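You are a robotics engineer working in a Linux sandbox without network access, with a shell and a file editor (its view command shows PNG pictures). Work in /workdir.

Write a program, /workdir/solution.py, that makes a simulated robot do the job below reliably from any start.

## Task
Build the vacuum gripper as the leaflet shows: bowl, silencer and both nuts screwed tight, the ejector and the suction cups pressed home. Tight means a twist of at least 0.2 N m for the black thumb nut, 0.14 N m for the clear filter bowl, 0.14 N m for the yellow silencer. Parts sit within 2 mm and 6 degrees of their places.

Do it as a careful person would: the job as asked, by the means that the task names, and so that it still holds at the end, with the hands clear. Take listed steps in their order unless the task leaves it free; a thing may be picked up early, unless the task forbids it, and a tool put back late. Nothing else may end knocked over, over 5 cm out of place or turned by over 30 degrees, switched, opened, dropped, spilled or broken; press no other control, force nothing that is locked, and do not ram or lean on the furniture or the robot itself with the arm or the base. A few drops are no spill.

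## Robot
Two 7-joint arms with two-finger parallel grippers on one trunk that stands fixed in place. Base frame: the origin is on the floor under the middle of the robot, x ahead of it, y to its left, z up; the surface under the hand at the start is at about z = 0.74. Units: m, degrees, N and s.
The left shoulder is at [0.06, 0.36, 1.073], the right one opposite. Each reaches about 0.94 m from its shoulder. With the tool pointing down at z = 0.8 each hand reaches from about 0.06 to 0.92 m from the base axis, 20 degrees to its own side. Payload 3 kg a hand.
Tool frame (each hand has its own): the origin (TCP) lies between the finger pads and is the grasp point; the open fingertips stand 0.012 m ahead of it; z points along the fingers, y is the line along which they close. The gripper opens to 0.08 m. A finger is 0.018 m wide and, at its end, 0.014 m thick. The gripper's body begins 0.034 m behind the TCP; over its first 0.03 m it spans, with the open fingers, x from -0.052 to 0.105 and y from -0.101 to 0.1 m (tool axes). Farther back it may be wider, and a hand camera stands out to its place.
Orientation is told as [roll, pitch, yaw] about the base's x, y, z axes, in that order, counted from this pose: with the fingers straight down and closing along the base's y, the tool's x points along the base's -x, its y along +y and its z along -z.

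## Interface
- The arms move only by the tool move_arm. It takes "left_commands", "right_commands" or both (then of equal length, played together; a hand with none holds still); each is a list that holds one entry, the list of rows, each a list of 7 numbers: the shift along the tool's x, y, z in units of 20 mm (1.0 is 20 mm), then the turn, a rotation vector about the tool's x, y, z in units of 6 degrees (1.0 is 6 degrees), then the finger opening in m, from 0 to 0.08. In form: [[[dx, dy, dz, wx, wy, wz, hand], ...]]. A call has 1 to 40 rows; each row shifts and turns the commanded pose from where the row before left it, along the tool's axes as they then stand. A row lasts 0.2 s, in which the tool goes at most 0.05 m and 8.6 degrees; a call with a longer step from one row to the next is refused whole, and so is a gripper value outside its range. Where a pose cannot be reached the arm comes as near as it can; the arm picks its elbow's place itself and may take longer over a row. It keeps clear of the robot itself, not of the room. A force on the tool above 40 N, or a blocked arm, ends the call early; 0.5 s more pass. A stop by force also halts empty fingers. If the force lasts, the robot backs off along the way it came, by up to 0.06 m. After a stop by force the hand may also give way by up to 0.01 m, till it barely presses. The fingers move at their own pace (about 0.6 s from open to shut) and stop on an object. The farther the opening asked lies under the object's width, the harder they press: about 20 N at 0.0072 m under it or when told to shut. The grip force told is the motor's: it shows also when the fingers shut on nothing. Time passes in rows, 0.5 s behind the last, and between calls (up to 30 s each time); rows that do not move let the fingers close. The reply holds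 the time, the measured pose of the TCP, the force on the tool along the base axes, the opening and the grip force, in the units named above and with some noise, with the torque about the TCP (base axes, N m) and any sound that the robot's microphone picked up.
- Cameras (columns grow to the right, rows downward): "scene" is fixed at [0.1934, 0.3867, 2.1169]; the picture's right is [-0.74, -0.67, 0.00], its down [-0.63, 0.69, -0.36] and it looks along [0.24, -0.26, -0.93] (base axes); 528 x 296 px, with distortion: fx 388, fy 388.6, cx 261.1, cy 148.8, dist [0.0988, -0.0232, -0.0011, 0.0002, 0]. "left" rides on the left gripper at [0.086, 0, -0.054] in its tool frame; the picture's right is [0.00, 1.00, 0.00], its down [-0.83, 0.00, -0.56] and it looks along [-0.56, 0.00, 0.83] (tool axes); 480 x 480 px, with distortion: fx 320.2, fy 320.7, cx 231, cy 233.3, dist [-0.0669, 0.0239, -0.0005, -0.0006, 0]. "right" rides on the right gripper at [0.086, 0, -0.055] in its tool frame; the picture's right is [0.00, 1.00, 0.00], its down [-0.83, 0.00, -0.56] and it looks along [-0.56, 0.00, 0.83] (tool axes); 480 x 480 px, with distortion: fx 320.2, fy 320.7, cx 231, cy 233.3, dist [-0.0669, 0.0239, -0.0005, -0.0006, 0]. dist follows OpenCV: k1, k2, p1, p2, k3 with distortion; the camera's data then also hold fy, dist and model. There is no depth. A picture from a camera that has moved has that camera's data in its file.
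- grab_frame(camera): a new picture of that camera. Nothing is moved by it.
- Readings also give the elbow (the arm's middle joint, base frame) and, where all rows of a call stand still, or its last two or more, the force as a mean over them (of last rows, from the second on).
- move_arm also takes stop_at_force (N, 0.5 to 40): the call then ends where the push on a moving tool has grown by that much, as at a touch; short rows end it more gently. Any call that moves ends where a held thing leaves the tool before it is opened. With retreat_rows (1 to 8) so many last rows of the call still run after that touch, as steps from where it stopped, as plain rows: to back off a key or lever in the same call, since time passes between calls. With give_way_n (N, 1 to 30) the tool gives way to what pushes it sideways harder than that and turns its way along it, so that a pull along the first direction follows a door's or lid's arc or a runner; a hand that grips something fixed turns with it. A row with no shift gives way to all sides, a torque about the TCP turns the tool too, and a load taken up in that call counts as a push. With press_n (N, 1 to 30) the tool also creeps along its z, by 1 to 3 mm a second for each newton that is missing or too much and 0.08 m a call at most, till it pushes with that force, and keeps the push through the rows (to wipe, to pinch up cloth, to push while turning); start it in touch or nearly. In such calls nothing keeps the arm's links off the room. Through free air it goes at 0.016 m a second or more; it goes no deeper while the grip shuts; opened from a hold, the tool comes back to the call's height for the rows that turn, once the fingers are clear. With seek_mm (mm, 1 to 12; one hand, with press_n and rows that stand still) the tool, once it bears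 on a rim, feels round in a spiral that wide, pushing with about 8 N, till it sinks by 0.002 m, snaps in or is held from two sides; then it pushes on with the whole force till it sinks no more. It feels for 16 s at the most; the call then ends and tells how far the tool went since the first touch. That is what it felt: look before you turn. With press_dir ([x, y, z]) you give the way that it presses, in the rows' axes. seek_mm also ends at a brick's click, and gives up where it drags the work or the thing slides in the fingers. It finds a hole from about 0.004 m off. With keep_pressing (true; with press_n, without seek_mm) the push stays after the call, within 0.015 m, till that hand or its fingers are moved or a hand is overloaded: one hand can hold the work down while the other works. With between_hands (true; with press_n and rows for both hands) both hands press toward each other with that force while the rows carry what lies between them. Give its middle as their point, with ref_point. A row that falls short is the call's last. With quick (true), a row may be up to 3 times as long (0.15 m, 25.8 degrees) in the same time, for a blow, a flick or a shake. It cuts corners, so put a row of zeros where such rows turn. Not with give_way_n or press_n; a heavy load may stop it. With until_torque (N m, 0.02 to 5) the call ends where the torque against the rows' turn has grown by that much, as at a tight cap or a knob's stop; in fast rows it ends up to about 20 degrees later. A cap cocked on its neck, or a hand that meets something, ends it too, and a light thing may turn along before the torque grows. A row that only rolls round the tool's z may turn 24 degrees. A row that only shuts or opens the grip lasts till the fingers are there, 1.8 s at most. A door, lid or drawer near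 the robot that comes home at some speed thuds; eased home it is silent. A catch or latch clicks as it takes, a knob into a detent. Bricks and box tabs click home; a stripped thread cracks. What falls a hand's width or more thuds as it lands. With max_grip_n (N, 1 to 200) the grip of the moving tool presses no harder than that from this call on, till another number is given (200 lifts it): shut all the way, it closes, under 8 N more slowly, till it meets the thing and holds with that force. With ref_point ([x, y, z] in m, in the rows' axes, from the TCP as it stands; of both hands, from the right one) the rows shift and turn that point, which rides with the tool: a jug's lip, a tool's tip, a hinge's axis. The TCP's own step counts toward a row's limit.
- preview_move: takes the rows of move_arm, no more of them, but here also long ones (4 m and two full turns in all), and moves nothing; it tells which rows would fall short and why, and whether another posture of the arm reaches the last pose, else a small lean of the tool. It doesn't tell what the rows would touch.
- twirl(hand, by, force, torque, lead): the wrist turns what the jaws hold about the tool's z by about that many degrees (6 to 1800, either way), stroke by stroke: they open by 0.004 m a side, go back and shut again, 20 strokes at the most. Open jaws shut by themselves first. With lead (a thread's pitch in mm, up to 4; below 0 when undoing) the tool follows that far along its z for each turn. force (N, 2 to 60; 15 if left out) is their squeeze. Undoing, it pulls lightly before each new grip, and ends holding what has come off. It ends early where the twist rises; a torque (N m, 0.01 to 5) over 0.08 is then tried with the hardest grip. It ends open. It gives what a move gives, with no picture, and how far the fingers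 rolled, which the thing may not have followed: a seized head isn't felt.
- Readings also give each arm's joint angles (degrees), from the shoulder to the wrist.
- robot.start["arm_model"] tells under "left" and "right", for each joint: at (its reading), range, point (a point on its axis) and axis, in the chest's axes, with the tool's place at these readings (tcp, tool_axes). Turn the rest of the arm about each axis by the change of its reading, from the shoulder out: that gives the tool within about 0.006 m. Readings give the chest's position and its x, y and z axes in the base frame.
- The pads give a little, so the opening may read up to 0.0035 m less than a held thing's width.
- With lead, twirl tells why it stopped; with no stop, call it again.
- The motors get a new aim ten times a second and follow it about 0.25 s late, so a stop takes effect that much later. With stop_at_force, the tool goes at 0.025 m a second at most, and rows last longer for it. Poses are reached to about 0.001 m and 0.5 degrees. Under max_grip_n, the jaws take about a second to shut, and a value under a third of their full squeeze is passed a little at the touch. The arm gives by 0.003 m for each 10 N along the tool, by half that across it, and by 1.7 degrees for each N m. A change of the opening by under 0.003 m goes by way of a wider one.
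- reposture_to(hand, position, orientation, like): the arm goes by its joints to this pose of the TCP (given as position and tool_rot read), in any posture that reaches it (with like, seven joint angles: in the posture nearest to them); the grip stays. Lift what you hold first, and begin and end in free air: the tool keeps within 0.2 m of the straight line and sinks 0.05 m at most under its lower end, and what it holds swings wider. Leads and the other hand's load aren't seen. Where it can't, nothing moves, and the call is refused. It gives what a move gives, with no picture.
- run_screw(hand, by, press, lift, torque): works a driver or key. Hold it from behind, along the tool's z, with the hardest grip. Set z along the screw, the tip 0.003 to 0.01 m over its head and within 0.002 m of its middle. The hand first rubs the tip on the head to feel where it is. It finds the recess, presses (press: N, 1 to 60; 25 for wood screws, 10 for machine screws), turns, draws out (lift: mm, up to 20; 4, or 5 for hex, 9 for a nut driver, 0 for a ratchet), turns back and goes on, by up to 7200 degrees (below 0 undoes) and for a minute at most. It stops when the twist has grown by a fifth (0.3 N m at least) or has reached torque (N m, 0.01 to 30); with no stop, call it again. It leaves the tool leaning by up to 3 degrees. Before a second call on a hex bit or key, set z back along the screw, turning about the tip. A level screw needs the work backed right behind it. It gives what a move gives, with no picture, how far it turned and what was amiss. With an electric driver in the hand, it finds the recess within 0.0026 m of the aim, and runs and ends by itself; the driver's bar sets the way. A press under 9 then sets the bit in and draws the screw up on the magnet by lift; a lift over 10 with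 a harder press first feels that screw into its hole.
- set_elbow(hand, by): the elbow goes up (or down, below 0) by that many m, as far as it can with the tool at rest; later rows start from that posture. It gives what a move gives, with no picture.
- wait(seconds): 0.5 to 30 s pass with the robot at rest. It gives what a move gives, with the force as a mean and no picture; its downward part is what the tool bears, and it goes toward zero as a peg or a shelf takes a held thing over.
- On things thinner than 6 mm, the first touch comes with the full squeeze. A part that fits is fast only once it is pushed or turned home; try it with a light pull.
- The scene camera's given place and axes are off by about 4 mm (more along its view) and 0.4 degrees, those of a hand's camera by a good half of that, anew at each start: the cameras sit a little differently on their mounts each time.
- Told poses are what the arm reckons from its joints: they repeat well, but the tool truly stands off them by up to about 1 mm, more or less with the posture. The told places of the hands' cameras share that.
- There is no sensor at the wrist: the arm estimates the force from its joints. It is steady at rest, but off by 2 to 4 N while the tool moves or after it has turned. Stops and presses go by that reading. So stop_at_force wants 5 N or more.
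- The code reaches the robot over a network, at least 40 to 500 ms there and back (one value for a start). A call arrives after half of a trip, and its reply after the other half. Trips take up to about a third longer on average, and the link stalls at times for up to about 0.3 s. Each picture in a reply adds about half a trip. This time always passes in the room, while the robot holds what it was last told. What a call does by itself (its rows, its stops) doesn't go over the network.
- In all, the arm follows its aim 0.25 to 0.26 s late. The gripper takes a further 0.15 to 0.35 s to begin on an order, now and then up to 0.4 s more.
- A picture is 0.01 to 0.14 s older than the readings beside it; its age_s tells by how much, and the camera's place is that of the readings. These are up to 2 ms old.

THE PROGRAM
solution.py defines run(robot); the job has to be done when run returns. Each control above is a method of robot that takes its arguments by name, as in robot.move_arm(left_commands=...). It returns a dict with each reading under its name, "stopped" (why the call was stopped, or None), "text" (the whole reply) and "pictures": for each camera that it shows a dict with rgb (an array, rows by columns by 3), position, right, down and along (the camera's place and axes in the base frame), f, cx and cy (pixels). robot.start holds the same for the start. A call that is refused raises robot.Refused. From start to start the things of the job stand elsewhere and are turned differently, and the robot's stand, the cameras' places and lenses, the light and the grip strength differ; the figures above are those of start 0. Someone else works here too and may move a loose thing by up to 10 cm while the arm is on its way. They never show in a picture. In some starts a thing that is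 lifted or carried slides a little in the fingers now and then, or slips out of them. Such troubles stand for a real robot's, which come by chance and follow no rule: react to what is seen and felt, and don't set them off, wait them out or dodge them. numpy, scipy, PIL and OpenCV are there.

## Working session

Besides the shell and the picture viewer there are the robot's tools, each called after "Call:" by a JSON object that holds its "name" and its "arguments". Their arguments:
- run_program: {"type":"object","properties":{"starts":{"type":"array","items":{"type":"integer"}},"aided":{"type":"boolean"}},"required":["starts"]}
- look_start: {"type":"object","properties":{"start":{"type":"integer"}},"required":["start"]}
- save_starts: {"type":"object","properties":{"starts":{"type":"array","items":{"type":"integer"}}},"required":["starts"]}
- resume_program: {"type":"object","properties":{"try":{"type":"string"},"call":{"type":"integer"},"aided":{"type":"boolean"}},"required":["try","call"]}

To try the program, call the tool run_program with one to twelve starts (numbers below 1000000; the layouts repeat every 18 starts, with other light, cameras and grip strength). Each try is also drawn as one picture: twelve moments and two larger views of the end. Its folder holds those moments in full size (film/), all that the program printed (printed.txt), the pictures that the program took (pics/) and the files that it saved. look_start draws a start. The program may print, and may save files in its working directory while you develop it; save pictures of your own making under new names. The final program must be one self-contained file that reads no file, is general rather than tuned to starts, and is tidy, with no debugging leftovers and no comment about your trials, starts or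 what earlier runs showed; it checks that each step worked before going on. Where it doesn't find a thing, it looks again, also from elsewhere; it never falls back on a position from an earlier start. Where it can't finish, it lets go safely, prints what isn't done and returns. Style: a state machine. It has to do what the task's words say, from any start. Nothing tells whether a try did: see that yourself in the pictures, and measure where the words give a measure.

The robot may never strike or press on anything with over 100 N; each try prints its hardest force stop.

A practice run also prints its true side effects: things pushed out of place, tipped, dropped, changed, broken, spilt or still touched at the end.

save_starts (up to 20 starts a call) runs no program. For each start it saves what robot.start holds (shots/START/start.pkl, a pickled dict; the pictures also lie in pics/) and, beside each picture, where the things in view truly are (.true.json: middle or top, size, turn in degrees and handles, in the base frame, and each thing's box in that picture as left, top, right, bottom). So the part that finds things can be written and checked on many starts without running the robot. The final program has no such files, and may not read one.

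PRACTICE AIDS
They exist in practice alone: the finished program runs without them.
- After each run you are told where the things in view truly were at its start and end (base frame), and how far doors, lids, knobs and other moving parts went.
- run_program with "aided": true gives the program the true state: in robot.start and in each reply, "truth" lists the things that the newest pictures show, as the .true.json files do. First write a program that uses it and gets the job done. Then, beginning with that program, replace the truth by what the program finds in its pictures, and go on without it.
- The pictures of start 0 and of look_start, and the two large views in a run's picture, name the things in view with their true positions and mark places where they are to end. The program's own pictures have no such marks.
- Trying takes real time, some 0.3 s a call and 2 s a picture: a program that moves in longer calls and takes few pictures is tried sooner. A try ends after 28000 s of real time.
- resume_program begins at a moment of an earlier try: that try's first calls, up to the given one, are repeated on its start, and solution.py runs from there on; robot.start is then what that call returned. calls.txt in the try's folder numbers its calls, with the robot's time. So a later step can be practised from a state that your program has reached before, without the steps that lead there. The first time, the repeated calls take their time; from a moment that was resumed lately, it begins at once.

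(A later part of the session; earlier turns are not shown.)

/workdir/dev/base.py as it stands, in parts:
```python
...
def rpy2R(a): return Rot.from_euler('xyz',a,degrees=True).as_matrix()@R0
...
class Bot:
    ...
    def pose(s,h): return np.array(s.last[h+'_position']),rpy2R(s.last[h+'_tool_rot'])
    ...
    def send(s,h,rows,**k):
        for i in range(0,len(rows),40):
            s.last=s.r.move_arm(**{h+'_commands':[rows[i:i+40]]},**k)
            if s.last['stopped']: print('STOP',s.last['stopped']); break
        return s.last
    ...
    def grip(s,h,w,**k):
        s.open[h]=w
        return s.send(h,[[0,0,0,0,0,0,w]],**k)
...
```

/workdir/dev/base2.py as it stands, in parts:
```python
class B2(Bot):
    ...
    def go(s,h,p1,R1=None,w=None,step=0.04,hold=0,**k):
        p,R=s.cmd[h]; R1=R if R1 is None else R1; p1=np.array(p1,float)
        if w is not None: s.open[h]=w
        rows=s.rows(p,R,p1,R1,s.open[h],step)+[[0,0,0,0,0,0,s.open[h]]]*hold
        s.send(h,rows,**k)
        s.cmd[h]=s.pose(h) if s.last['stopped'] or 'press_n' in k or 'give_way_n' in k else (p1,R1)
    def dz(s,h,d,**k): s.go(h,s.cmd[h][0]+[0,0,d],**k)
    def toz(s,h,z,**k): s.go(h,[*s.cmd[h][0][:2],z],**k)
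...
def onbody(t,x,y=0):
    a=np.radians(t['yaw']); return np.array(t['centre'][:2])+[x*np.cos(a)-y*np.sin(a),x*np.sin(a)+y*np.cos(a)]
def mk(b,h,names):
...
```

```bash
cd /workdir; cut -c1-300 runs/007_start7/printed.txt | head -42
```

```text
      TRUE silver gripper body [0.634, 0.188, 0.766] -99.0 0 [0.74, 0.793] {}
      TRUE clear filter bowl [0.638, 0.212, 0.789] 78.0 0 [0.771, 0.807] {}
[11.1, 32.8, 3.2, 116.3, -3.5, 31.0, 9.0]
200 96.3 [638.1 211.6 800.5] [0.1, -0.1, -7.7] F [-1.2, 1.0, 2.1] T [-0.09, -0.17, -0.08] 0.0257 29.0 | body [0.634, 0.188, 0.766] y-99 t0 bowl [0.638, 0.212, 0.789] y78 t0  
150 97.2 [638.1 211.6 800.5] [0.1, -0.1, -7.7] F [-1.3, 1.0, 2.5] T [-0.09, -0.18, -0.11] 0.0257 28.4 | body [0.634, 0.188, 0.766] y-99 t0 bowl [0.638, 0.212, 0.789] y78 t0  
60 98.2 [638.1 211.6 800.5] [0.1, -0.1, -7.7] F [-1.2, 1.0, 2.1] T [-0.08, -0.17, -0.1] 0.0257 28.5 | body [0.634, 0.188, 0.766] y-99 t0 bowl [0.638, 0.212, 0.789] y78 t0  
roll 70  100.6 [638.2 211.8 800.2] [0.0, -0.1, -77.9] F [-3.8, -1.0, 0.1] T [-0.06, -0.05, -0.14] 0.0257 28.7 | body [0.634, 0.189, 0.766] y-100 t0 bowl [0.638, 0.212, 0.788] y8 t0  
[0, 0, -3] 102.6 [638.2 211.7 800.2] [0.0, 0.0, -77.9] F [-4.8, 0.4, 7.3] T [-0.03, 0.11, -0.08] 0.0257 28.8 | body [0.634, 0.189, 0.766] y-100 t0 bowl [0.638, 0.212, 0.788] y8 t0  
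[0, 0, -3] 104.5 [638.2 211.7 800.2] [0.0, 0.0, -77.9] F [-7.6, 0.7, 14.1] T [0.03, 0.18, -0.1] 0.0257 28.4 | body [0.634, 0.189, 0.766] y-100 t0 bowl [0.638, 0.212, 0.788] y7 t0  
[-1, 0, 0] 106.5 [638.2 211.8 800.1] [0.1, -0.1, -77.9] F [-4.7, -1.2, 13.3] T [0.13, 0.17, -0.12] 0.0257 28.6 | body [0.634, 0.189, 0.766] y-100 t0 bowl [0.638, 0.212, 0.788] y7 t0  
[-1, 0, 0] 108.5 [638.1 211.7 800.1] [0.2, -0.1, -77.9] F [-1.1, -0.3, 12.3] T [0.07, 0.1, -0.14] 0.0257 28.6 | body [0.634, 0.189, 0.766] y-100 t0 bowl [0.638, 0.212, 0.788] y7 t0  
[-1, 0, 0] 110.5 [638.1 211.8 800.1] [0.3, -0.2, -77.9] F [1.8, -0.7, 11.8] T [-0.04, 0.09, -0.14] 0.0257 28.7 | body [0.634, 0.189, 0.766] y-100 t0 bowl [0.638, 0.212, 0.788] y7 t0  
[0, 1, 0] 112.5 [638.1 211.8 800.1] [0.5, -0.2, -77.9] F [0.4, -1.0, 12.4] T [-0.03, -0.15, -0.15] 0.0257 28.7 | body [0.634, 0.189, 0.766] y-100 t0 bowl [0.638, 0.212, 0.788] y6 t0  
[0, 0, -2] 114.4 [638.1 211.8 800. ] [0.5, -0.1, -77.9] F [-0.6, 0.4, 17.5] T [-0.07, -0.06, -0.17] 0.0257 28.3 | body [0.634, 0.189, 0.766] y-100 t0 bowl [0.638, 0.212, 0.788] y6 t0  
roll 2  116.4 [638.1 211.8 800. ] [0.5, 0.0, -79.6] F [-2.4, -1.9, 15.8] T [0.03, -0.15, -0.11] 0.0257 28.7 | body [0.634, 0.189, 0.766] y-100 t0 bowl [0.638, 0.212, 0.788] y4 t0  
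roll 2  118.4 [638.1 211.8 800.1] [0.5, 0.1, -81.6] F [-1.5, -0.8, 16.0] T [-0.1, -0.07, -0.16] 0.0257 28.5 | body [0.634, 0.189, 0.766] y-100 t0 bowl [0.638, 0.212, 0.788] y2 t0  
roll 2  120.4 [638.1 211.8 800.1] [0.4, 0.1, -83.8] F [-3.9, 1.4, 12.4] T [-0.17, -0.23, -0.13] 0.0256 28.2 | body [0.634, 0.189, 0.766] y-100 t0 bowl [0.638, 0.212, 0.788] y-1 t0  
roll 2  122.3 [638.  211.9 800.1] [0.4, 0.1, -85.6] F [-3.4, 1.4, 15.9] T [-0.26, -0.18, -0.16] 0.0256 28.1 | body [0.634, 0.189, 0.766] y-100 t0 bowl [0.638, 0.212, 0.788] y-3 t0  
roll 2  124.3 [638.  211.9 800. ] [0.4, 0.1, -87.7] F [-2.7, -0.3, 15.2] T [-0.08, -0.16, -0.22] 0.0256 28.1 | body [0.634, 0.189, 0.766] y-100 t0 bowl [0.638, 0.212, 0.788] y-5 t0  
roll 2  126.3 [638.  211.9 800.1] [0.4, 0.1, -89.7] F [-2.8, -1.6, 17.4] T [0.04, -0.11, -0.17] 0.0256 27.9 | body [0.634, 0.189, 0.766] y-100 t0 bowl [0.638, 0.212, 0.788] y-7 t0  
roll 2  128.3 [638. 212. 800.] [0.5, 0.1, -91.9] F [-2.4, -0.9, 14.6] T [-0.05, -0.2, -0.19] 0.0256 28.2 | body [0.634, 0.189, 0.766] y-100 t0 bowl [0.638, 0.212, 0.788] y-10 t0  
roll 2  130.2 [638. 212. 800.] [0.6, 0.2, -93.8] F [-2.4, 0.4, 16.2] T [-0.25, -0.23, -0.28] 0.0256 28.4 | body [0.634, 0.189, 0.766] y-100 t0 bowl [0.638, 0.212, 0.788] y-12 t0  
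roll 2  132.2 [638. 212. 800.] [0.7, 0.1, -95.6] F [-2.9, -1.1, 16.3] T [-0.11, -0.24, -0.25] 0.0256 28.1 | body [0.634, 0.189, 0.766] y-100 t0 bowl [0.638, 0.212, 0.788] y-14 t0  
roll 2  134.2 [638.2 212.2 800. ] [0.7, 0.1, -97.6] F [-2.8, 1.2, 16.2] T [-0.29, -0.04, -0.26] 0.0256 28.3 | body [0.634, 0.189, 0.766] y-100 t0 bowl [0.638, 0.212, 0.788] y-17 t0  
roll 2  136.2 [638.2 212.3 800. ] [0.6, 0.1, -99.8] F [-3.9, -1.1, 14.6] T [-0.06, -0.22, -0.11] 0.0256 28.8 | body [0.634, 0.189, 0.766] y-100 t0 bowl [0.638, 0.212, 0.788] y-19 t0  
roll 2  138.1 [638.2 212.3 800. ] [0.6, 0.1, -101.8] F [-3.0, 0.1, 16.3] T [-0.18, -0.13, -0.09] 0.0256 28.0 | body [0.634, 0.189, 0.766] y-100 t0 bowl [0.638, 0.212, 0.788] y-21 t0  
roll 2  140.1 [638.3 212.3 799.9] [0.6, 0.1, -103.9] F [-2.6, -0.6, 14.2] T [-0.07, -0.05, -0.1] 0.0256 27.9 | body [0.634, 0.189, 0.766] y-100 t0 bowl [0.638, 0.212, 0.788] y-23 t0  
roll 2  142.1 [638.2 212.4 799.8] [0.7, 0.1, -105.8] F [-3.4, -0.6, 15.9] T [-0.1, -0.12, -0.07] 0.0256 28.1 | body [0.634, 0.189, 0.766] y-100 t0 bowl [0.638, 0.212, 0.788] y-25 t0  
roll 2  144.1 [638.2 212.4 799.7] [0.7, 0.0, -107.6] F [-1.7, 0.0, 16.0] T [-0.07, 0.0, -0.01] 0.0256 27.9 | body [0.634, 0.189, 0.766] y-100 t0 bowl [0.638, 0.212, 0.788] y-27 t0  
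roll 2  146.0 [638.3 212.4 799.7] [0.7, 0.0, -109.4] F [-3.7, -1.4, 13.9] T [0.0, -0.29, -0.1] 0.0256 28.0 | body [0.634, 0.189, 0.766] y-100 t0 bowl [0.638, 0.212, 0.788] y-30 t0  
roll 2  148.0 [638.3 212.5 799.6] [0.7, 0.0, -111.5] F [-3.9, -2.1, 14.4] T [0.05, -0.44, 0.0] 0.0256 28.4 | body [0.634, 0.189, 0.766] y-100 t0 bowl [0.638, 0.212, 0.788] y-32 t0  
roll 2  150.0 [638.3 212.5 799.6] [0.6, 0.0, -113.5] F [-2.3, -1.0, 13.8] T [-0.05, -0.2, 0.06] 0.0256 28.2 | body [0.634, 0.189, 0.766] y-100 t0 bowl [0.638, 0.212, 0.788] y-35 t0  
roll 2  152.0 [638.3 212.6 799.6] [0.5, 0.0, -115.5] F [-2.3, -2.9, 15.5] T [0.09, -0.17, 0.01] 0.0256 28.3 | body [0.634, 0.189, 0.766] y-100 t0 bowl [0.638, 0.212, 0.788] y-37 t0  
roll 2  153.9 [638.3 212.5 799.6] [0.4, 0.2, -117.3] F [-0.5, -2.2, 13.4] T [0.05, -0.11, -0.01] 0.0256 28.1 | body [0.634, 0.189, 0.766] y-100 t0 bowl [0.638, 0.212, 0.788] y-38 t0  
roll 2  155.9 [638.3 212.4 799.5] [0.4, 0.4, -119.5] F [-0.6, -0.9, 14.9] T [-0.07, -0.19, -0.14] 0.0256 28.1 | body [0.634, 0.189, 0.766] y-100 t0 bowl [0.638, 0.212, 0.788] y-40 t0  
roll 2  157.9 [638.3 212.5 799.5] [0.3, 0.1, -121.5] F [-1.7, -1.0, 14.1] T [0.06, -0.2, 0.01] 0.0256 28.6 | body [0.634, 0.189, 0.766] y-100 t0 bowl [0.638, 0.213, 0.788] y-42 t0  
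roll 2  159.9 [638.3 212.4 799.5] [0.2, 0.3, -123.4] F [-1.0, -2.4, 13.2] T [0.11, -0.11, -0.15] 0.0256 28.0 | body [0.634, 0.189, 0.766] y-100 t0 bowl [0.638, 0.212, 0.788] y-44 t0  
roll 2  161.8 [638.3 212.3 799.5] [0.2, 0.2, -125.3] F [-1.6, -1.2, 12.6] T [-0.1, -0.18, 0.12] 0.0256 27.9 | body [0.634, 0.189, 0.766] y-100 t0 bowl [0.638, 0.212, 0.788] y-45 t0  
roll 2  163.8 [637.5 212.6 799.4] [0.1, 0.4, -127.4] F [-3.3, -0.1, 15.8] T [-0.02, -0.19, 0.23] 0.0256 28.0 | body [0.633, 0.189, 0.766] y-101 t0 bowl [0.638, 0.213, 0.788] y-46 t0  
roll 2  165.8 [637.4 212.5 799.2] [0.2, 0.2, -129.2] F [-6.7, 0.7, 14.5] T [-0.12, -0.34, 0.21] 0.0256 28.2 | body [0.633, 0.189, 0.766] y-102 t0 bowl [0.638, 0.213, 0.788] y-47 t0  
roll 2  167.8 [637.3 212.4 799. ] [0.0, 0.3, -131.3] F [-5.5, -0.5, 15.8] T [0.05, -0.28, 0.08] 0.0257 28.0 | body [0.633, 0.189, 0.766] y-102 t0 bowl [0.638, 0.213, 0.788] y-47 t0  
roll 2  169.7 [637.3 212.5 798.9] [0.2, 0.2, -133.3] F [-4.1, -0.9, 15.9] T [0.19, -0.02, -0.02] 0.0257 29.1 | body [0.633, 0.189, 0.766] y-102 t0 bowl [0.637, 0.213, 0.788] y-47 t0  
```

```bash
cd /workdir; cat dev/base.py dev/base2.py > solution.py; cat >> solution.py <<'E'
def run(robot):
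    b=B2(robot); h='left'
    T=lambda n:[t for t in robot.start['truth'] if n in t['name']]
    body=T('body')[0]
    b.go('right',[0.45,-0.4,1.0])
    st,roll=mk(b,h,'body')
    yaw=(body['yaw']+135)%180-135
    b.go(h,[*onbody(body,0),0.87],rpy2R([0,0,yaw]),w=0.06); b.toz(h,0.765,step=0.02,hold=5); st('open')
    b.grip(h,0); st('grip'); b.dz(h,0.012,step=0.003,hold=5); st('up'); b.dz(h,0.006,step=0.003,hold=5); st('up');  b.dz(h,-0.006,step=0.003,hold=5); st('down'); b.dz(h,-0.012,step=0.003,hold=5); st('down')
    b.grip(h,0.06); b.toz(h,0.81); b.grip(h,0.0); b.toz(h,0.783,step=0.01,hold=5); st('above')
    b.send(h,[[0]*7]*5,press_n=25); st('press')
    for s in (1,-1,1,-1):
        b.send(h,[[0,s*0.05,0,0,0,0,0]]*16,press_n=25); st('drag')
    b.cmd[h]=b.pose(h); b.toz(h,0.95); b.go(h,[0.45,0.45,1.0],rpy2R([0,0,0]))
    sil=T('silencer')[0]
    h='left' if sil['centre'][1]>0 else 'right'
    st,roll=mk(b,h,'silencer')
    b.go(h,[*sil['centre'][:2],0.87],rpy2R([0,0,0]),w=0.04); b.toz(h,0.786,step=0.02,hold=5); st('open')
    b.grip(h,0,max_grip_n=14); st('grip')
    for i in range(6):
        b.dz(h,-0.004,step=0.001); st('push')
    b.grip(h,0.04); st('open'); b.toz(h,0.87)
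E
```

```text
(no output)
```

Call:
{"name": "run_program", "arguments": {"starts": [0,1,2,6,7,9], "aided": true}}

```text
start 0: the program ran to its end; ended at 67 s after 30 calls; force stops 1, the hardest at 40 N; side effects: none; picture: runs/008_start0/film.png
truly, at the start (base frame, m): silver gripper body middle [0.589, 0.185, 0.766], turned -89.0 degrees; red cross bar middle [0.542, 0.331, 0.753], turned 78.0 degrees; red cross bar middle [0.679, 0.443, 0.753], turned -176.0 degrees; white filter element middle [0.485, 0.147, 0.764], turned 67.0 degrees; black thumb nut middle [0.606, 0.461, 0.748], turned 112.0 degrees; blue suction cup middle [0.508, -0.289, 0.752], turned 179.0 degrees; blue suction cup middle [0.696, 0.26, 0.752], turned -85.0 degrees; blue suction cup middle [0.747, -0.082, 0.752], turned 41.0 degrees; blue suction cup middle [0.557, -0.127, 0.752], turned -106.0 degrees; red ejector cartridge middle [0.463, -0.108, 0.764], turned 88.0 degrees; clear filter bowl middle [0.503, -0.104, 0.758], turned -110.0 degrees; yellow silencer middle [0.69, -0.124, 0.763], turned -147.0 degrees; black cartridge stand middle [0.555, -0.01, 0.749], turned -90.0 degrees; leaflet middle [0.881, 0.168, 0.873], turned -92.0 degrees
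truly, at the end (base frame, m): silver gripper body middle [0.592, 0.183, 0.766], turned -89.0 degrees; red cross bar middle [0.542, 0.331, 0.753], turned 78.0 degrees; red cross bar middle [0.679, 0.443, 0.753], turned -176.0 degrees; white filter element middle [0.485, 0.147, 0.764], turned 67.0 degrees; black thumb nut middle [0.606, 0.461, 0.748], turned 112.0 degrees; black thumb nut middle [0.354, 0.236, 0.748], turned -39.0 degrees; blue suction cup middle [0.508, -0.289, 0.752], turned 179.0 degrees; blue suction cup middle [0.696, 0.26, 0.752], turned -85.0 degrees; blue suction cup middle [0.747, -0.082, 0.752], turned 41.0 degrees; blue suction cup middle [0.557, -0.127, 0.752], turned -106.0 degrees; red ejector cartridge middle [0.463, -0.108, 0.764], turned 88.0 degrees; clear filter bowl middle [0.503, -0.104, 0.758], turned -110.0 degrees; yellow silencer middle [0.693, -0.123, 0.763], turned -146.0 degrees; black cartridge stand middle [0.555, -0.01, 0.749], turned -90.0 degrees; leaflet middle [0.881, 0.168, 0.873], turned -92.0 degrees
.1 185.1 783.4] [0.0, 0.2, -89.1] F [-0.4, -1.4, 3.7] T [0.32, 0.13, 0.25] 0.0 16.0 | body [0.589, 0.184, 0.766] y-89 t0  
press 27.0 [589.  185.1 782.1] [0.0, 0.1, -89.1] F [-7.6, 1.5, 24.2] T [0.25, 0.44, 0.32] 0.0 16.3 | body [0.589, 0.184, 0.766] y-89 t0  
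drag 30.8 [604.9 184.2 782.2] [0.0, 0.1, -89.1] F [-10.6, -1.2, 25.8] T [0.32, 0.14, 0.2] 0.0 15.7 | body [0.605, 0.183, 0.766] y-89 t0  
drag 34.6 [593.4 183.4 782.2] [0.4, 0.0, -89.2] F [1.0, -0.7, 28.6] T [0.47, 0.49, 0.26] 0.0 15.8 | body [0.594, 0.183, 0.766] y-89 t0  
drag 38.5 [604.1 183.7 782.2] [0.0, 0.1, -89.1] F [-9.9, -0.8, 26.8] T [0.42, 0.44, 0.14] 0.0 16.1 | body [0.604, 0.183, 0.766] y-89 t0  
drag 42.3 [592.7 183.  782.3] [0.5, 0.0, -89.2] F [-0.2, -1.0, 29.0] T [0.36, 0.14, 0.09] 0.0 15.6 | body [0.593, 0.183, 0.766] y-89 t0  
open 52.3 [ 689.9 -124.   786.2] [0.0, 0.0, 0.0] F [-1.7, 0.4, 2.3] T [-0.19, -0.14, -0.18] 0.04 0.1 | silencer [0.69, -0.124, 0.763] y-147 t0  
grip 54.6 [ 689.9 -124.   786.1] [0.0, 0.0, 0.1] F [-1.8, 0.7, 2.2] T [-0.25, -0.16, -0.14] 0.0251 11.7 | silencer [0.69, -0.124, 0.763] y-147 t0  
push 56.3 [ 690.5 -123.7  785.9] [0.0, 0.0, 0.1] F [-4.6, -1.7, 10.9] T [-0.08, -0.07, -0.09] 0.0251 11.9 | silencer [0.691, -0.123, 0.763] y-147 t0  
push 57.9 [ 690.6 -123.6  785.8] [0.1, -0.3, 0.0] F [-6.5, -1.7, 17.4] T [-0.04, -0.16, -0.07] 0.0251 12.5 | silencer [0.691, -0.123, 0.763] y-147 t0  
push 59.5 [ 691.2 -123.4  784.1] [0.0, -0.3, 0.0] F [-7.5, -1.9, 21.1] T [-0.2, -0.24, 0.0] 0.0251 12.4 | silencer [0.691, -0.123, 0.763] y-146 t0  
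push 61.2 [ 691.5 -123.2  784. ] [0.0, -0.4, 0.0] F [-11.3, -3.2, 28.6] T [-0.25, -0.2, -0.01] 0.0251 11.9 | silencer [0.692, -0.123, 0.763] y-146 t0  
push 62.8 [ 691.7 -123.1  784. ] [0.0, -0.5, 0.0] F [-13.0, -3.1, 35.2] T [-0.34, -0.18, 0.03] 0.0251 12.8 | silencer [0.692, -0.123, 0.763] y-146 t0  
STOP stopped in row 3 (right hand): the force on the tool passed its limit at 40 N (the readings are from after the stop); the commanded pose is now the measured one
push 63.9 [ 692.4 -123.4  784.2] [0.0, -0.6, 0.0] F [-3.2, -0.3, 6.3] T [-0.14, -0.31, -0.02] 0.0251 12.4 | silencer [0.693, -0.123, 0.763] y-146 t0 stopped in row 3 (right hand): the force on the tool passed its limit at 40 N (the reading {'stops so far': '1, the hardest at 40 N'}
open 65.6 [ 692.3 -123.4  784. ] [0.0, -0.5, 0.0] F [-1.6, -0.4, 1.6] T [0.0, -0.15, -0.09] 0.0402 0.0 | silencer [0.693, -0.123, 0.763] y-146 t0  {'stops so far': '1, the hardest at 40 N'}

start 1: the program ran to its end; ended at 72 s after 30 calls; force stops 1, the hardest at 40 N; side effects: none; picture: runs/008_start1/film.png
truly, at the start (base frame, m): silver gripper body middle [0.635, 0.129, 0.766], turned 3.0 degrees; red cross bar middle [0.756, 0.227, 0.753], turned -93.0 degrees; red cross bar middle [0.513, 0.394, 0.753], turned 74.0 degrees; white filter element middle [0.786, 0.084, 0.764], turned 85.0 degrees; black thumb nut middle [0.775, 0.286, 0.748], turned 32.0 degrees; black thumb nut middle [0.733, 0.4, 0.748], turned -91.0 degrees; blue suction cup middle [0.489, 0.114, 0.752], turned 147.0 degrees; blue suction cup middle [0.784, 0.013, 0.752], turned 123.0 degrees; blue suction cup middle [0.494, 0.018, 0.752], turned 107.0 degrees; blue suction cup middle [0.581, -0.164, 0.752], turned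 -161.0 degrees; red ejector cartridge middle [0.648, 0.011, 0.764], turned 79.0 degrees; clear filter bowl middle [0.411, -0.013, 0.758], turned 45.0 degrees; yellow silencer middle [0.496, -0.178, 0.763], turned -173.0 degrees; black cartridge stand middle [0.605, -0.06, 0.749], turned -90.0 degrees
truly, at the end (base frame, m): silver gripper body middle [0.637, 0.127, 0.766], turned 3.0 degrees; red cross bar middle [0.756, 0.227, 0.753], turned -93.0 degrees; red cross bar middle [0.513, 0.394, 0.753], turned 74.0 degrees; white filter element middle [0.786, 0.084, 0.764], turned 85.0 degrees; black thumb nut middle [0.775, 0.286, 0.748], turned 32.0 degrees; black thumb nut middle [0.733, 0.4, 0.748], turned -91.0 degrees; blue suction cup middle [0.489, 0.114, 0.752], turned 147.0 degrees; blue suction cup middle [0.784, 0.013, 0.752], turned 123.0 degrees; blue suction cup middle [0.494, 0.018, 0.752], turned 107.0 degrees; blue suction cup middle [0.581, -0.164, 0.752], turned -161.0 degrees; red ejector cartridge middle [0.648, 0.011, 0.764], turned 79.0 degrees; clear filter bowl middle [0.411, -0.013, 0.758], turned 45.0 degrees; yellow silencer middle [0.497, -0.176, 0.763], turned -172.0 degrees; black cartridge stand middle [0.605, -0.06, 0.749], turned -90.0 degrees
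] y3 t0  
press 28.7 [635.5 128.3 782.1] [0.0, -0.1, 3.0] F [-11.1, 2.5, 26.1] T [0.24, 0.21, -0.15] 0.0 16.2 | body [0.635, 0.129, 0.766] y3 t0  
drag 32.6 [638.4 137.8 782.4] [-0.3, -0.6, 3.0] F [0.0, -8.4, 27.3] T [-0.04, 0.19, 0.13] 0.0 15.9 | body [0.638, 0.138, 0.766] y3 t0  
drag 36.6 [638.4 131.1 782.1] [0.1, -0.2, 2.9] F [-4.6, 10.2, 28.7] T [0.03, 0.31, -0.27] 0.0 15.5 | body [0.638, 0.131, 0.766] y3 t0  
drag 40.5 [639.4 141.3 782. ] [-0.2, -0.6, 3.1] F [5.2, -5.1, 24.4] T [0.38, 0.27, -0.1] 0.0 15.5 | body [0.639, 0.142, 0.766] y3 t0  
drag 44.5 [638.7 126.4 782.2] [-0.1, -0.4, 2.8] F [-0.4, 0.4, 21.4] T [0.03, 0.44, -0.08] 0.0 15.2 | body [0.639, 0.127, 0.766] y3 t0  
open 55.6 [ 495.6 -177.3  786.2] [0.0, 0.0, 0.1] F [-0.2, -1.0, 0.9] T [0.03, -0.26, 0.13] 0.0399 0.1 | silencer [0.496, -0.178, 0.763] y-173 t0  
grip 58.0 [ 495.5 -177.4  786.1] [0.0, 0.1, 0.1] F [-0.6, -0.4, 0.9] T [0.05, -0.21, 0.24] 0.0252 11.9 | silencer [0.496, -0.177, 0.763] y-173 t0  
push 59.8 [ 495.8 -177.2  786. ] [-0.1, 0.0, 0.0] F [-3.9, -2.2, 11.2] T [0.03, -0.26, 0.24] 0.0252 12.3 | silencer [0.496, -0.177, 0.763] y-173 t0  
push 61.5 [ 496.  -177.1  785.9] [0.0, -0.2, 0.0] F [-4.7, -1.4, 20.4] T [-0.14, -0.24, 0.34] 0.0252 11.8 | silencer [0.496, -0.177, 0.763] y-173 t0  
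STOP stopped in row 5 (right hand): the force on the tool passed its limit at 40 N (the readings are from after the stop); the commanded pose is now the measured one
push 63.5 [ 496.6 -176.9  784.2] [0.0, -0.1, 0.0] F [-0.4, -0.1, 2.7] T [0.29, -0.19, 0.22] 0.0255 12.2 | silencer [0.496, -0.177, 0.763] y-172 t0 stopped in row 5 (right hand): the force on the tool passed its limit at 40 N (the reading {'stops so far': '1, the hardest at 40 N'}
push 65.3 [ 496.8 -177.   784.2] [0.0, -0.1, 0.0] F [-3.4, -1.5, 12.1] T [0.14, 0.03, 0.21] 0.0252 12.4 | silencer [0.496, -0.177, 0.763] y-172 t0  {'stops so far': '1, the hardest at 40 N'}
push 67.0 [ 497.2 -176.6  784.1] [-0.1, -0.2, 0.0] F [-7.6, -2.7, 22.0] T [-0.03, -0.15, 0.31] 0.0252 12.1 | silencer [0.497, -0.177, 0.763] y-172 t0  {'stops so far': '1, the hardest at 40 N'}
push 68.7 [ 497.6 -176.5  784. ] [0.0, -0.3, 0.0] F [-8.5, -3.7, 31.8] T [0.07, -0.08, 0.34] 0.0252 12.0 | silencer [0.497, -0.177, 0.763] y-172 t0  {'stops so far': '1, the hardest at 40 N'}
open 70.7 [ 497.5 -176.3  784. ] [0.0, -0.4, 0.0] F [-0.9, 0.3, -0.1] T [0.13, -0.13, 0.31] 0.0402 0.0 | silencer [0.497, -0.176, 0.763] y-172 t0  {'stops so far': '1, the hardest at 40 N'}

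start 2: the program ran to its end; ended at 69 s after 30 calls; force stops 1, the hardest at 40 N; side effects: none; picture: runs/008_start2/film.png
truly, at the start (base frame, m): silver gripper body middle [0.619, 0.185, 0.766], turned 105.0 degrees; red cross bar middle [0.677, 0.388, 0.753], turned -82.0 degrees; red cross bar middle [0.506, 0.446, 0.753], turned 122.0 degrees; white filter element middle [0.505, 0.139, 0.764], turned -74.0 degrees; black thumb nut middle [0.727, 0.19, 0.748], turned -55.0 degrees; black thumb nut middle [0.615, 0.511, 0.748], turned -97.0 degrees; blue suction cup middle [0.72, -0.208, 0.752], turned -73.0 degrees; blue suction cup middle [0.622, -0.19, 0.752], turned -36.0 degrees; blue suction cup middle [0.798, -0.163, 0.752], turned 96.0 degrees; blue suction cup middle [0.427, -0.032, 0.752], turned -62.0 degrees; red ejector cartridge middle [0.574, 0.018, 0.764], turned -170.0 degrees; clear filter bowl middle [0.425, -0.154, 0.758], turned 134.0 degrees; yellow silencer middle [0.692, -0.015, 0.763], turned -98.0 degrees; black cartridge stand middle [0.555, -0.06, 0.749], turned -90.0 degrees; leaflet middle [0.884, 0.109, 0.873], turned -83.0 degrees
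truly, at the end (base frame, m): silver gripper body middle [0.625, 0.185, 0.766], turned 105.0 degrees; red cross bar middle [0.677, 0.388, 0.753], turned -82.0 degrees; red cross bar middle [0.506, 0.446, 0.753], turned 122.0 degrees; white filter element middle [0.505, 0.139, 0.764], turned -74.0 degrees; black thumb nut middle [0.727, 0.19, 0.748], turned -55.0 degrees; black thumb nut middle [0.615, 0.511, 0.748], turned -97.0 degrees; blue suction cup middle [0.72, -0.208, 0.752], turned -73.0 degrees; blue suction cup middle [0.798, -0.163, 0.752], turned 96.0 degrees; blue suction cup middle [0.427, -0.032, 0.752], turned -62.0 degrees; red ejector cartridge middle [0.574, 0.018, 0.764], turned -170.0 degrees; clear filter bowl middle [0.425, -0.154, 0.758], turned 134.0 degrees; yellow silencer middle [0.696, -0.014, 0.763], turned -100.0 degrees; black cartridge stand middle [0.555, -0.06, 0.749], turned -90.0 degrees; leaflet middle [0.884, 0.109, 0.873], turned -83.0 degrees
 0.767] y105 t0  
above 25.9 [619.2 184.1 783. ] [-0.1, 0.2, -75.0] F [-2.0, 0.0, -3.5] T [-0.2, -0.04, -0.37] 0.0 21.5 | body [0.619, 0.185, 0.766] y105 t0  
press 27.6 [619.5 184.  782.3] [0.2, 0.0, -75.0] F [-10.9, 3.1, 24.7] T [-0.28, 0.12, -0.34] 0.0 21.5 | body [0.619, 0.185, 0.766] y105 t0  
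drag 31.6 [634.2 185.4 782.5] [0.1, -0.1, -75.1] F [-11.6, -2.9, 24.6] T [0.06, 0.25, -0.39] 0.0 20.9 | body [0.634, 0.187, 0.766] y105 t0  
drag 35.5 [627.  184.4 782.2] [0.9, -0.3, -74.9] F [8.2, 0.8, 24.9] T [-0.01, 0.3, -0.43] 0.0 20.7 | body [0.627, 0.186, 0.766] y105 t0  
drag 39.4 [634.5 185.2 782.4] [0.1, -0.1, -75.0] F [-11.8, -3.0, 24.6] T [0.0, 0.15, -0.26] 0.0 21.4 | body [0.634, 0.187, 0.766] y105 t0  
drag 43.3 [627.2 183.6 782.4] [0.9, -0.3, -75.1] F [8.7, -0.4, 22.9] T [0.07, 0.21, -0.44] 0.0 20.7 | body [0.627, 0.185, 0.766] y105 t0  
open 53.7 [691.3 -14.8 786.2] [0.0, 0.0, 0.1] F [1.3, 1.6, -1.5] T [-0.16, -0.09, 0.03] 0.0399 0.1 | silencer [0.692, -0.015, 0.763] y-98 t0  
grip 55.4 [691.3 -14.8 786.3] [0.0, 0.0, 0.1] F [1.6, 1.7, -1.9] T [-0.18, -0.06, 0.0] 0.0252 12.3 | silencer [0.692, -0.015, 0.763] y-99 t0  
push 57.1 [692.1 -14.6 786.3] [0.1, 0.0, 0.1] F [-1.0, 0.4, 6.0] T [-0.16, 0.03, 0.14] 0.0252 12.3 | silencer [0.693, -0.015, 0.763] y-99 t0  
push 58.8 [692.4 -14.3 786.4] [0.2, -0.2, 0.1] F [-2.2, -1.3, 12.9] T [-0.16, 0.27, 0.08] 0.0252 12.2 | silencer [0.694, -0.015, 0.763] y-99 t0  
push 60.6 [693.2 -14.1 784.5] [0.2, -0.5, 0.1] F [-1.8, 1.5, 16.2] T [-0.32, 0.0, 0.05] 0.0252 13.1 | silencer [0.694, -0.015, 0.763] y-99 t0  
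push 62.3 [693.3 -14.1 784.4] [0.2, -0.5, 0.0] F [-6.2, -1.1, 24.0] T [-0.32, -0.05, 0.03] 0.0252 12.5 | silencer [0.694, -0.014, 0.763] y-99 t0  
push 64.1 [693.6 -13.9 784.4] [0.1, -0.5, 0.0] F [-9.3, -2.8, 31.3] T [-0.39, 0.02, 0.01] 0.0252 12.2 | silencer [0.694, -0.014, 0.763] y-99 t0  
STOP stopped in row 5 (right hand): the force on the tool passed its limit at 40 N (the readings are from after the stop); the commanded pose is now the measured one
push 65.9 [695.7 -13.4 784.4] [0.2, -0.7, 0.0] F [-1.0, 0.7, 3.3] T [-0.09, -0.38, 0.06] 0.0252 12.6 | silencer [0.696, -0.014, 0.763] y-100 t0 stopped in row 5 (right hand): the force on the tool passed its limit at 40 N (the reading {'stops so far': '1, the hardest at 40 N'}
open 67.2 [694.6 -13.1 783.2] [0.2, -0.7, 0.0] F [1.3, 2.2, 0.3] T [-0.29, -0.07, 0.17] 0.0402 0.1 | silencer [0.696, -0.014, 0.763] y-100 t0  {'stops so far': '1, the hardest at 40 N'}

start 6: the program ran to its end; ended at 66 s after 30 calls; force stops 1, the hardest at 40 N; side effects: none; picture: runs/008_start6/film.png
truly, at the start (base frame, m): silver gripper body middle [0.608, 0.142, 0.766], turned 91.0 degrees; red cross bar middle [0.549, 0.342, 0.753], turned -74.0 degrees; red cross bar middle [0.697, 0.38, 0.753], turned 33.0 degrees; white filter element middle [0.514, -0.194, 0.764], turned -9.0 degrees; black thumb nut middle [0.48, 0.446, 0.748], turned 178.0 degrees; black thumb nut middle [0.69, 0.145, 0.748], turned -26.0 degrees; blue suction cup middle [0.611, -0.238, 0.752], turned -162.0 degrees; blue suction cup middle [0.699, -0.003, 0.752], turned -120.0 degrees; blue suction cup middle [0.466, 0.103, 0.752], turned 162.0 degrees; blue suction cup middle [0.437, -0.007, 0.752], turned -157.0 degrees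; red ejector cartridge middle [0.734, 0.252, 0.764], turned 115.0 degrees; clear filter bowl middle [0.651, -0.137, 0.758], turned -150.0 degrees; yellow silencer middle [0.688, -0.267, 0.763], turned 119.0 degrees; leaflet middle [0.884, 0.033, 0.873], turned -85.0 degrees; black cartridge stand middle [0.555, -0.06, 0.749], turned -90.0 degrees
truly, at the end (base frame, m): silver gripper body middle [0.612, 0.14, 0.766], turned 91.0 degrees; red cross bar middle [0.549, 0.342, 0.753], turned -74.0 degrees; red cross bar middle [0.697, 0.38, 0.753], turned 33.0 degrees; white filter element middle [0.514, -0.194, 0.764], turned -9.0 degrees; black thumb nut middle [0.48, 0.446, 0.748], turned 178.0 degrees; black thumb nut middle [0.69, 0.145, 0.748], turned -26.0 degrees; blue suction cup middle [0.611, -0.238, 0.752], turned -162.0 degrees; blue suction cup middle [0.699, -0.003, 0.752], turned -120.0 degrees; blue suction cup middle [0.466, 0.103, 0.752], turned 162.0 degrees; blue suction cup middle [0.437, -0.007, 0.752], turned -157.0 degrees; red ejector cartridge middle [0.734, 0.252, 0.764], turned 115.0 degrees; clear filter bowl middle [0.651, -0.137, 0.758], turned -150.0 degrees; yellow silencer middle [0.69, -0.267, 0.763], turned 121.0 degrees; black cartridge stand middle [0.555, -0.06, 0.749], turned -90.0 degrees; leaflet middle [0.884, 0.033, 0.873], turned -85.0 degrees
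, 0.766] y91 t0  
press 25.9 [608.6 141.9 782. ] [0.0, 0.0, -89.0] F [-7.7, 1.8, 25.1] T [0.0, 0.71, 0.31] 0.0 19.2 | body [0.608, 0.141, 0.766] y91 t0  
drag 29.7 [623.9 140.1 782.1] [0.1, 0.0, -89.1] F [-7.9, -0.2, 26.4] T [-0.44, 0.53, 0.14] 0.0 19.6 | body [0.624, 0.139, 0.766] y91 t0  
drag 33.6 [615.2 140.6 782.2] [0.8, -0.1, -89.0] F [12.4, -0.1, 24.6] T [-0.04, 0.71, 0.2] 0.0 19.5 | body [0.615, 0.14, 0.766] y91 t0  
drag 37.4 [623.7 139.9 782.2] [0.1, 0.0, -89.0] F [-8.5, -0.1, 27.0] T [-0.34, 0.73, 0.19] 0.0 19.1 | body [0.624, 0.139, 0.766] y91 t0  
drag 41.2 [615.8 140.3 782.3] [0.8, -0.2, -89.1] F [12.8, -1.7, 24.1] T [-0.07, 0.57, 0.36] 0.0 19.1 | body [0.616, 0.139, 0.766] y91 t0  
open 50.7 [ 687.3 -267.6  786.5] [0.0, 0.0, 0.0] F [0.5, 0.2, -0.7] T [-0.27, 0.03, 0.18] 0.0399 0.0 | silencer [0.688, -0.267, 0.763] y119 t0  
grip 52.5 [ 687.3 -267.6  786.5] [0.0, 0.0, 0.0] F [0.9, 0.8, -1.3] T [-0.37, 0.12, 0.22] 0.0252 12.7 | silencer [0.688, -0.267, 0.763] y119 t0  
push 54.1 [ 687.9 -267.2  786.1] [-0.1, -0.1, 0.0] F [-1.5, 0.1, 6.0] T [-0.35, 0.08, 0.26] 0.0252 12.1 | silencer [0.688, -0.267, 0.763] y119 t0  
push 55.8 [ 688.  -267.1  786. ] [0.0, -0.3, 0.0] F [-2.7, -0.4, 13.7] T [-0.28, 0.08, 0.16] 0.0252 12.9 | silencer [0.688, -0.267, 0.763] y119 t0  
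STOP stopped in row 5 (right hand): the force on the tool passed its limit at 40 N (the readings are from after the stop); the commanded pose is now the measured one
push 57.6 [ 689.1 -267.1  784.3] [0.0, -0.3, -0.1] F [1.7, 1.4, -1.6] T [-0.35, -0.01, 0.12] 0.0252 13.0 | silencer [0.689, -0.267, 0.763] y121 t0 stopped in row 5 (right hand): the force on the tool passed its limit at 40 N (the reading {'stops so far': '1, the hardest at 40 N'}
push 59.3 [ 689.6 -266.9  784.3] [0.0, -0.4, -0.1] F [-2.3, 0.1, 6.0] T [-0.31, -0.05, 0.17] 0.0252 13.3 | silencer [0.69, -0.267, 0.763] y121 t0  {'stops so far': '1, the hardest at 40 N'}
push 60.9 [ 690.1 -267.1  784.6] [0.0, -0.5, -0.1] F [-3.8, 1.1, 13.6] T [-0.54, -0.04, 0.15] 0.0252 12.9 | silencer [0.69, -0.267, 0.763] y121 t0  {'stops so far': '1, the hardest at 40 N'}
push 62.5 [ 690.4 -267.   784.6] [0.0, -0.6, -0.1] F [-7.5, 0.4, 22.0] T [-0.49, 0.0, 0.17] 0.0252 13.0 | silencer [0.69, -0.267, 0.763] y121 t0  {'stops so far': '1, the hardest at 40 N'}
open 64.4 [ 690.2 -267.1  784.4] [0.0, -0.7, -0.1] F [0.7, 1.2, -1.9] T [-0.28, -0.02, 0.14] 0.0403 0.1 | silencer [0.69, -0.267, 0.763] y121 t0  {'stops so far': '1, the hardest at 40 N'}

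start 7: the program ran to its end; ended at 74 s after 30 calls; force stops 0; side effects: none; picture: runs/008_start7/film.png
truly, at the start (base frame, m): silver gripper body middle [0.635, 0.188, 0.766], turned -98.0 degrees; red cross bar middle [0.449, 0.382, 0.753], turned -101.0 degrees; red cross bar middle [0.745, 0.448, 0.753], turned 39.0 degrees; white filter element middle [0.535, 0.302, 0.764], turned 48.0 degrees; black thumb nut middle [0.618, 0.399, 0.748], turned 54.0 degrees; black thumb nut middle [0.552, 0.444, 0.748], turned -167.0 degrees; blue suction cup middle [0.525, 0.162, 0.752], turned -47.0 degrees; blue suction cup middle [0.813, 0.155, 0.752], turned -160.0 degrees; blue suction cup middle [0.799, -0.031, 0.752], turned 91.0 degrees; blue suction cup middle [0.628, -0.069, 0.752], turned -92.0 degrees; red ejector cartridge middle [0.716, 0.323, 0.764], turned 28.0 degrees; clear filter bowl middle [0.502, 0.258, 0.758], turned -44.0 degrees; yellow silencer middle [0.789, 0.213, 0.763], turned 73.0 degrees; black cartridge stand middle [0.605, -0.01, 0.749], turned -90.0 degrees
truly, at the end (base frame, m): silver gripper body middle [0.641, 0.188, 0.766], turned -98.0 degrees; red cross bar middle [0.449, 0.382, 0.753], turned -101.0 degrees; red cross bar middle [0.745, 0.448, 0.753], turned 39.0 degrees; white filter element middle [0.535, 0.302, 0.764], turned 48.0 degrees; black thumb nut middle [0.618, 0.399, 0.748], turned 54.0 degrees; black thumb nut middle [0.552, 0.444, 0.748], turned -167.0 degrees; blue suction cup middle [0.525, 0.162, 0.752], turned -47.0 degrees; blue suction cup middle [0.813, 0.155, 0.752], turned -160.0 degrees; blue suction cup middle [0.799, -0.031, 0.752], turned 91.0 degrees;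 blue suction cup middle [0.628, -0.069, 0.752], turned -92.0 degrees; red ejector cartridge middle [0.716, 0.323, 0.764], turned 28.0 degrees; clear filter bowl middle [0.502, 0.258, 0.758], turned -44.0 degrees; yellow silencer middle [0.791, 0.215, 0.763], turned 79.0 degrees; leaflet middle [0.958, 0.161, 0.873], turned -88.0 degrees; black cartridge stand middle [0.605, -0.01, 0.749], turned -90.0 degrees
 0.0, -7.8] T [-0.11, -0.15, -0.2] 0.0398 28.9 | body [0.635, 0.188, 0.784] y-98 t0  
down 18.4 [635.1 187.7 777.4] [-0.1, -0.2, -98.1] F [-4.9, -1.2, -4.3] T [0.04, -0.22, -0.03] 0.0398 29.1 | body [0.635, 0.188, 0.779] y-98 t0  
down 21.2 [634.9 188.3 765.3] [-0.1, -0.2, -98.1] F [-5.2, -0.3, -6.3] T [0.04, -0.31, 0.02] 0.0398 28.7 | body [0.635, 0.189, 0.767] y-98 t0  
above 27.7 [635.  187.5 783.3] [0.0, -0.2, -98.1] F [-4.3, 1.3, 2.5] T [-0.15, -0.15, -0.02] 0.0 23.0 | body [0.635, 0.189, 0.766] y-98 t0  
press 29.5 [635.3 187.2 782. ] [0.1, 0.0, -98.1] F [-15.0, 3.2, 24.6] T [-0.02, -0.11, 0.05] 0.0 22.4 | body [0.636, 0.189, 0.766] y-98 t0  
drag 33.5 [654.1 184.5 782. ] [0.4, 0.0, -98.1] F [-8.6, -2.2, 21.9] T [0.06, -0.32, -0.09] 0.0 23.3 | body [0.655, 0.186, 0.766] y-98 t0  
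drag 37.5 [642.  185.6 782. ] [0.8, -0.1, -98.1] F [1.5, -2.8, 22.9] T [0.3, -0.06, -0.07] 0.0 22.8 | body [0.643, 0.187, 0.766] y-98 t0  
drag 41.4 [652.9 184.  782. ] [0.4, -0.1, -98.1] F [-10.3, 0.9, 23.5] T [-0.22, -0.35, 0.03] 0.0 22.7 | body [0.653, 0.185, 0.766] y-98 t0  
drag 45.4 [641.9 186.4 782. ] [0.9, -0.1, -98.1] F [3.4, -2.0, 21.2] T [0.31, -0.24, -0.09] 0.0 22.3 | body [0.643, 0.188, 0.766] y-98 t0  
open 57.9 [781.6 214.9 770.9] [0.4, 0.7, 0.2] F [-2.6, -0.8, -0.9] T [0.04, -0.27, 0.0] 0.04 0.2 | silencer [0.789, 0.213, 0.763] y73 t0  
grip 59.6 [781.6 214.8 770.9] [0.4, 0.7, 0.2] F [-2.1, 0.4, -0.9] T [-0.06, -0.2, -0.02] 0.0259 12.1 | silencer [0.789, 0.215, 0.763] y73 t0  
push 61.4 [782.4 215.  770.7] [0.3, 0.5, 0.2] F [-2.5, 3.7, 6.1] T [-0.46, -0.16, -0.01] 0.0259 12.9 | silencer [0.79, 0.215, 0.763] y73 t0  
push 63.2 [783.3 214.1 769.6] [0.2, 0.2, 0.1] F [-4.0, 1.6, 11.7] T [-0.2, -0.23, -0.05] 0.0259 12.2 | silencer [0.791, 0.215, 0.763] y75 t0  
push 65.5 [783.7 214.5 766.5] [-0.1, 0.2, 0.0] F [-2.7, -1.6, 12.8] T [0.14, -0.07, 0.05] 0.0257 14.6 | silencer [0.791, 0.215, 0.763] y76 t0  
push 67.2 [783.8 214.4 766.5] [-0.1, 0.2, 0.0] F [-6.6, -0.4, 20.1] T [0.12, -0.07, 0.09] 0.0257 14.1 | silencer [0.791, 0.215, 0.763] y76 t0  
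push 69.0 [784.2 214.4 766.5] [-0.1, 0.0, 0.0] F [-7.2, 1.7, 25.6] T [-0.02, -0.14, 0.04] 0.0257 14.2 | silencer [0.791, 0.215, 0.763] y76 t0  
push 70.8 [784.  215.  756.2] [-0.1, 0.2, 0.0] F [-4.5, 3.0, 16.5] T [-0.13, -0.35, 0.1] 0.0257 14.4 | silencer [0.791, 0.215, 0.763] y79 t0  
open 72.7 [783.8 215.  756.1] [0.0, 0.3, 0.0] F [-1.5, -0.6, 1.4] T [0.13, -0.16, 0.05] 0.0397 0.2 | silencer [0.791, 0.215, 0.763] y79 t0

start 9: the program ran to its end; ended at 70 s after 30 calls; force stops 1, the hardest at 41 N; side effects: none; picture: runs/008_start9/film.png
truly, at the start (base frame, m): silver gripper body middle [0.599, 0.138, 0.766], turned -117.0 degrees; red cross bar middle [0.517, 0.448, 0.753], turned 45.0 degrees; red cross bar middle [0.77, 0.407, 0.753], turned -12.0 degrees; white filter element middle [0.755, 0.055, 0.764], turned 168.0 degrees; black thumb nut middle [0.635, 0.469, 0.748], turned -17.0 degrees; black thumb nut middle [0.661, 0.302, 0.748], turned -72.0 degrees; blue suction cup middle [0.435, -0.227, 0.752], turned -32.0 degrees; blue suction cup middle [0.377, -0.081, 0.752], turned -76.0 degrees; blue suction cup middle [0.58, -0.188, 0.752], turned -52.0 degrees; blue suction cup middle [0.658, -0.041, 0.752], turned 24.0 degrees; red ejector cartridge middle [0.426, 0.051, 0.764], turned -156.0 degrees; clear filter bowl middle [0.721, 0.236, 0.758], turned -25.0 degrees; yellow silencer middle [0.742, -0.209, 0.763], turned 143.0 degrees; black cartridge stand middle [0.555, -0.06, 0.749], turned -90.0 degrees; leaflet middle [0.892, 0.052, 0.873], turned -88.0 degrees
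truly, at the end (base frame, m): silver gripper body middle [0.605, 0.136, 0.766], turned -117.0 degrees; red cross bar middle [0.517, 0.448, 0.753], turned 45.0 degrees; red cross bar middle [0.77, 0.407, 0.753], turned -12.0 degrees; white filter element middle [0.755, 0.055, 0.764], turned 168.0 degrees; black thumb nut middle [0.635, 0.469, 0.748], turned -17.0 degrees; black thumb nut middle [0.661, 0.302, 0.748], turned -72.0 degrees; blue suction cup middle [0.435, -0.227, 0.752], turned -32.0 degrees; blue suction cup middle [0.377, -0.081, 0.752], turned -76.0 degrees; blue suction cup middle [0.58, -0.188, 0.752], turned -52.0 degrees; blue suction cup middle [0.658, -0.041, 0.752], turned 24.0 degrees; red ejector cartridge middle [0.426, 0.051, 0.764], turned -156.0 degrees; clear filter bowl middle [0.721, 0.236, 0.758], turned -25.0 degrees; yellow silencer middle [0.746, -0.209, 0.763], turned 144.0 degrees; black cartridge stand middle [0.555, -0.06, 0.749], turned -90.0 degrees; leaflet middle [0.892, 0.052, 0.873], turned -88.0 degrees
599.1 137.4 783.7] [-0.1, 0.1, -116.9] F [-6.2, 4.9, -0.1] T [-0.61, -0.43, 0.12] 0.0 31.1 | body [0.6, 0.139, 0.766] y-117 t0  
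press 27.9 [599.8 137.1 782.6] [0.1, 0.0, -116.9] F [-13.4, 8.6, 24.7] T [-0.56, -0.25, 0.06] 0.0 30.9 | body [0.6, 0.139, 0.766] y-117 t0  
drag 31.7 [614.3 129.7 782.7] [0.1, 0.0, -117.0] F [-15.0, 8.1, 26.5] T [-0.38, -0.08, -0.01] 0.0 31.3 | body [0.615, 0.131, 0.766] y-117 t0  
drag 35.5 [605.3 134.4 782.8] [0.7, 0.0, -117.0] F [-1.2, 0.3, 25.3] T [-0.14, -0.23, 0.06] 0.0 30.9 | body [0.606, 0.136, 0.766] y-117 t0  
drag 39.3 [614.2 129.8 782.8] [0.1, 0.0, -117.0] F [-15.7, 7.4, 25.0] T [-0.21, -0.19, 0.01] 0.0 31.3 | body [0.615, 0.131, 0.766] y-117 t0  
drag 43.1 [605.9 133.9 782.9] [0.9, 0.0, -117.0] F [1.7, -3.1, 22.7] T [0.0, -0.33, 0.07] 0.0 30.8 | body [0.607, 0.135, 0.766] y-117 t0  
open 55.1 [ 741.4 -208.9  786.3] [0.0, 0.0, 0.1] F [-1.4, 0.1, -0.2] T [0.2, -0.33, 0.09] 0.0401 0.1 | silencer [0.742, -0.209, 0.763] y143 t0  
grip 57.4 [ 741.5 -209.   786.4] [0.0, 0.0, 0.1] F [-1.5, 0.3, 0.0] T [0.2, -0.3, 0.1] 0.0251 11.6 | silencer [0.742, -0.209, 0.763] y143 t0  
push 59.0 [ 742.3 -208.8  786.4] [0.0, -0.1, 0.1] F [-4.1, -0.4, 7.2] T [0.18, -0.26, 0.09] 0.0251 11.3 | silencer [0.743, -0.209, 0.763] y143 t0  
push 60.6 [ 742.5 -208.8  786.4] [0.1, -0.3, 0.1] F [-5.6, -0.2, 14.2] T [0.16, -0.26, 0.03] 0.0251 11.3 | silencer [0.743, -0.209, 0.763] y144 t0  
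push 62.2 [ 743.9 -208.7  786.4] [0.1, -0.4, 0.1] F [-8.0, -1.0, 20.3] T [0.15, -0.17, 0.11] 0.0251 11.5 | silencer [0.744, -0.209, 0.763] y144 t1  
push 63.9 [ 744.3 -208.4  784.2] [0.1, -0.7, 0.0] F [-5.7, -1.0, 22.9] T [0.12, -0.17, 0.23] 0.0253 11.8 | silencer [0.745, -0.209, 0.763] y144 t0  
push 65.5 [ 744.4 -208.4  784.2] [0.1, -0.7, 0.0] F [-9.2, -2.0, 30.3] T [0.17, -0.1, 0.19] 0.0253 11.6 | silencer [0.745, -0.209, 0.763] y144 t0  
STOP stopped in row 5 (right hand): the force on the tool passed its limit at 41 N (the readings are from after the stop); the commanded pose is now the measured one
push 67.3 [ 746.2 -208.7  784.1] [0.1, -0.7, 0.0] F [0.2, -0.6, 2.0] T [0.19, -0.2, 0.24] 0.0253 11.8 | silencer [0.746, -0.209, 0.763] y144 t0 stopped in row 5 (right hand): the force on the tool passed its limit at 41 N (the reading {'stops so far': '1, the hardest at 41 N'}
open 68.5 [ 746.2 -208.6  782.9] [0.1, -0.7, 0.0] F [-0.8, -0.2, -0.3] T [0.13, -0.13, 0.12] 0.0403 0.0 | silencer [0.746, -0.209, 0.763] y144 t0  {'stops so far': '1, the hardest at 41 N'}
```

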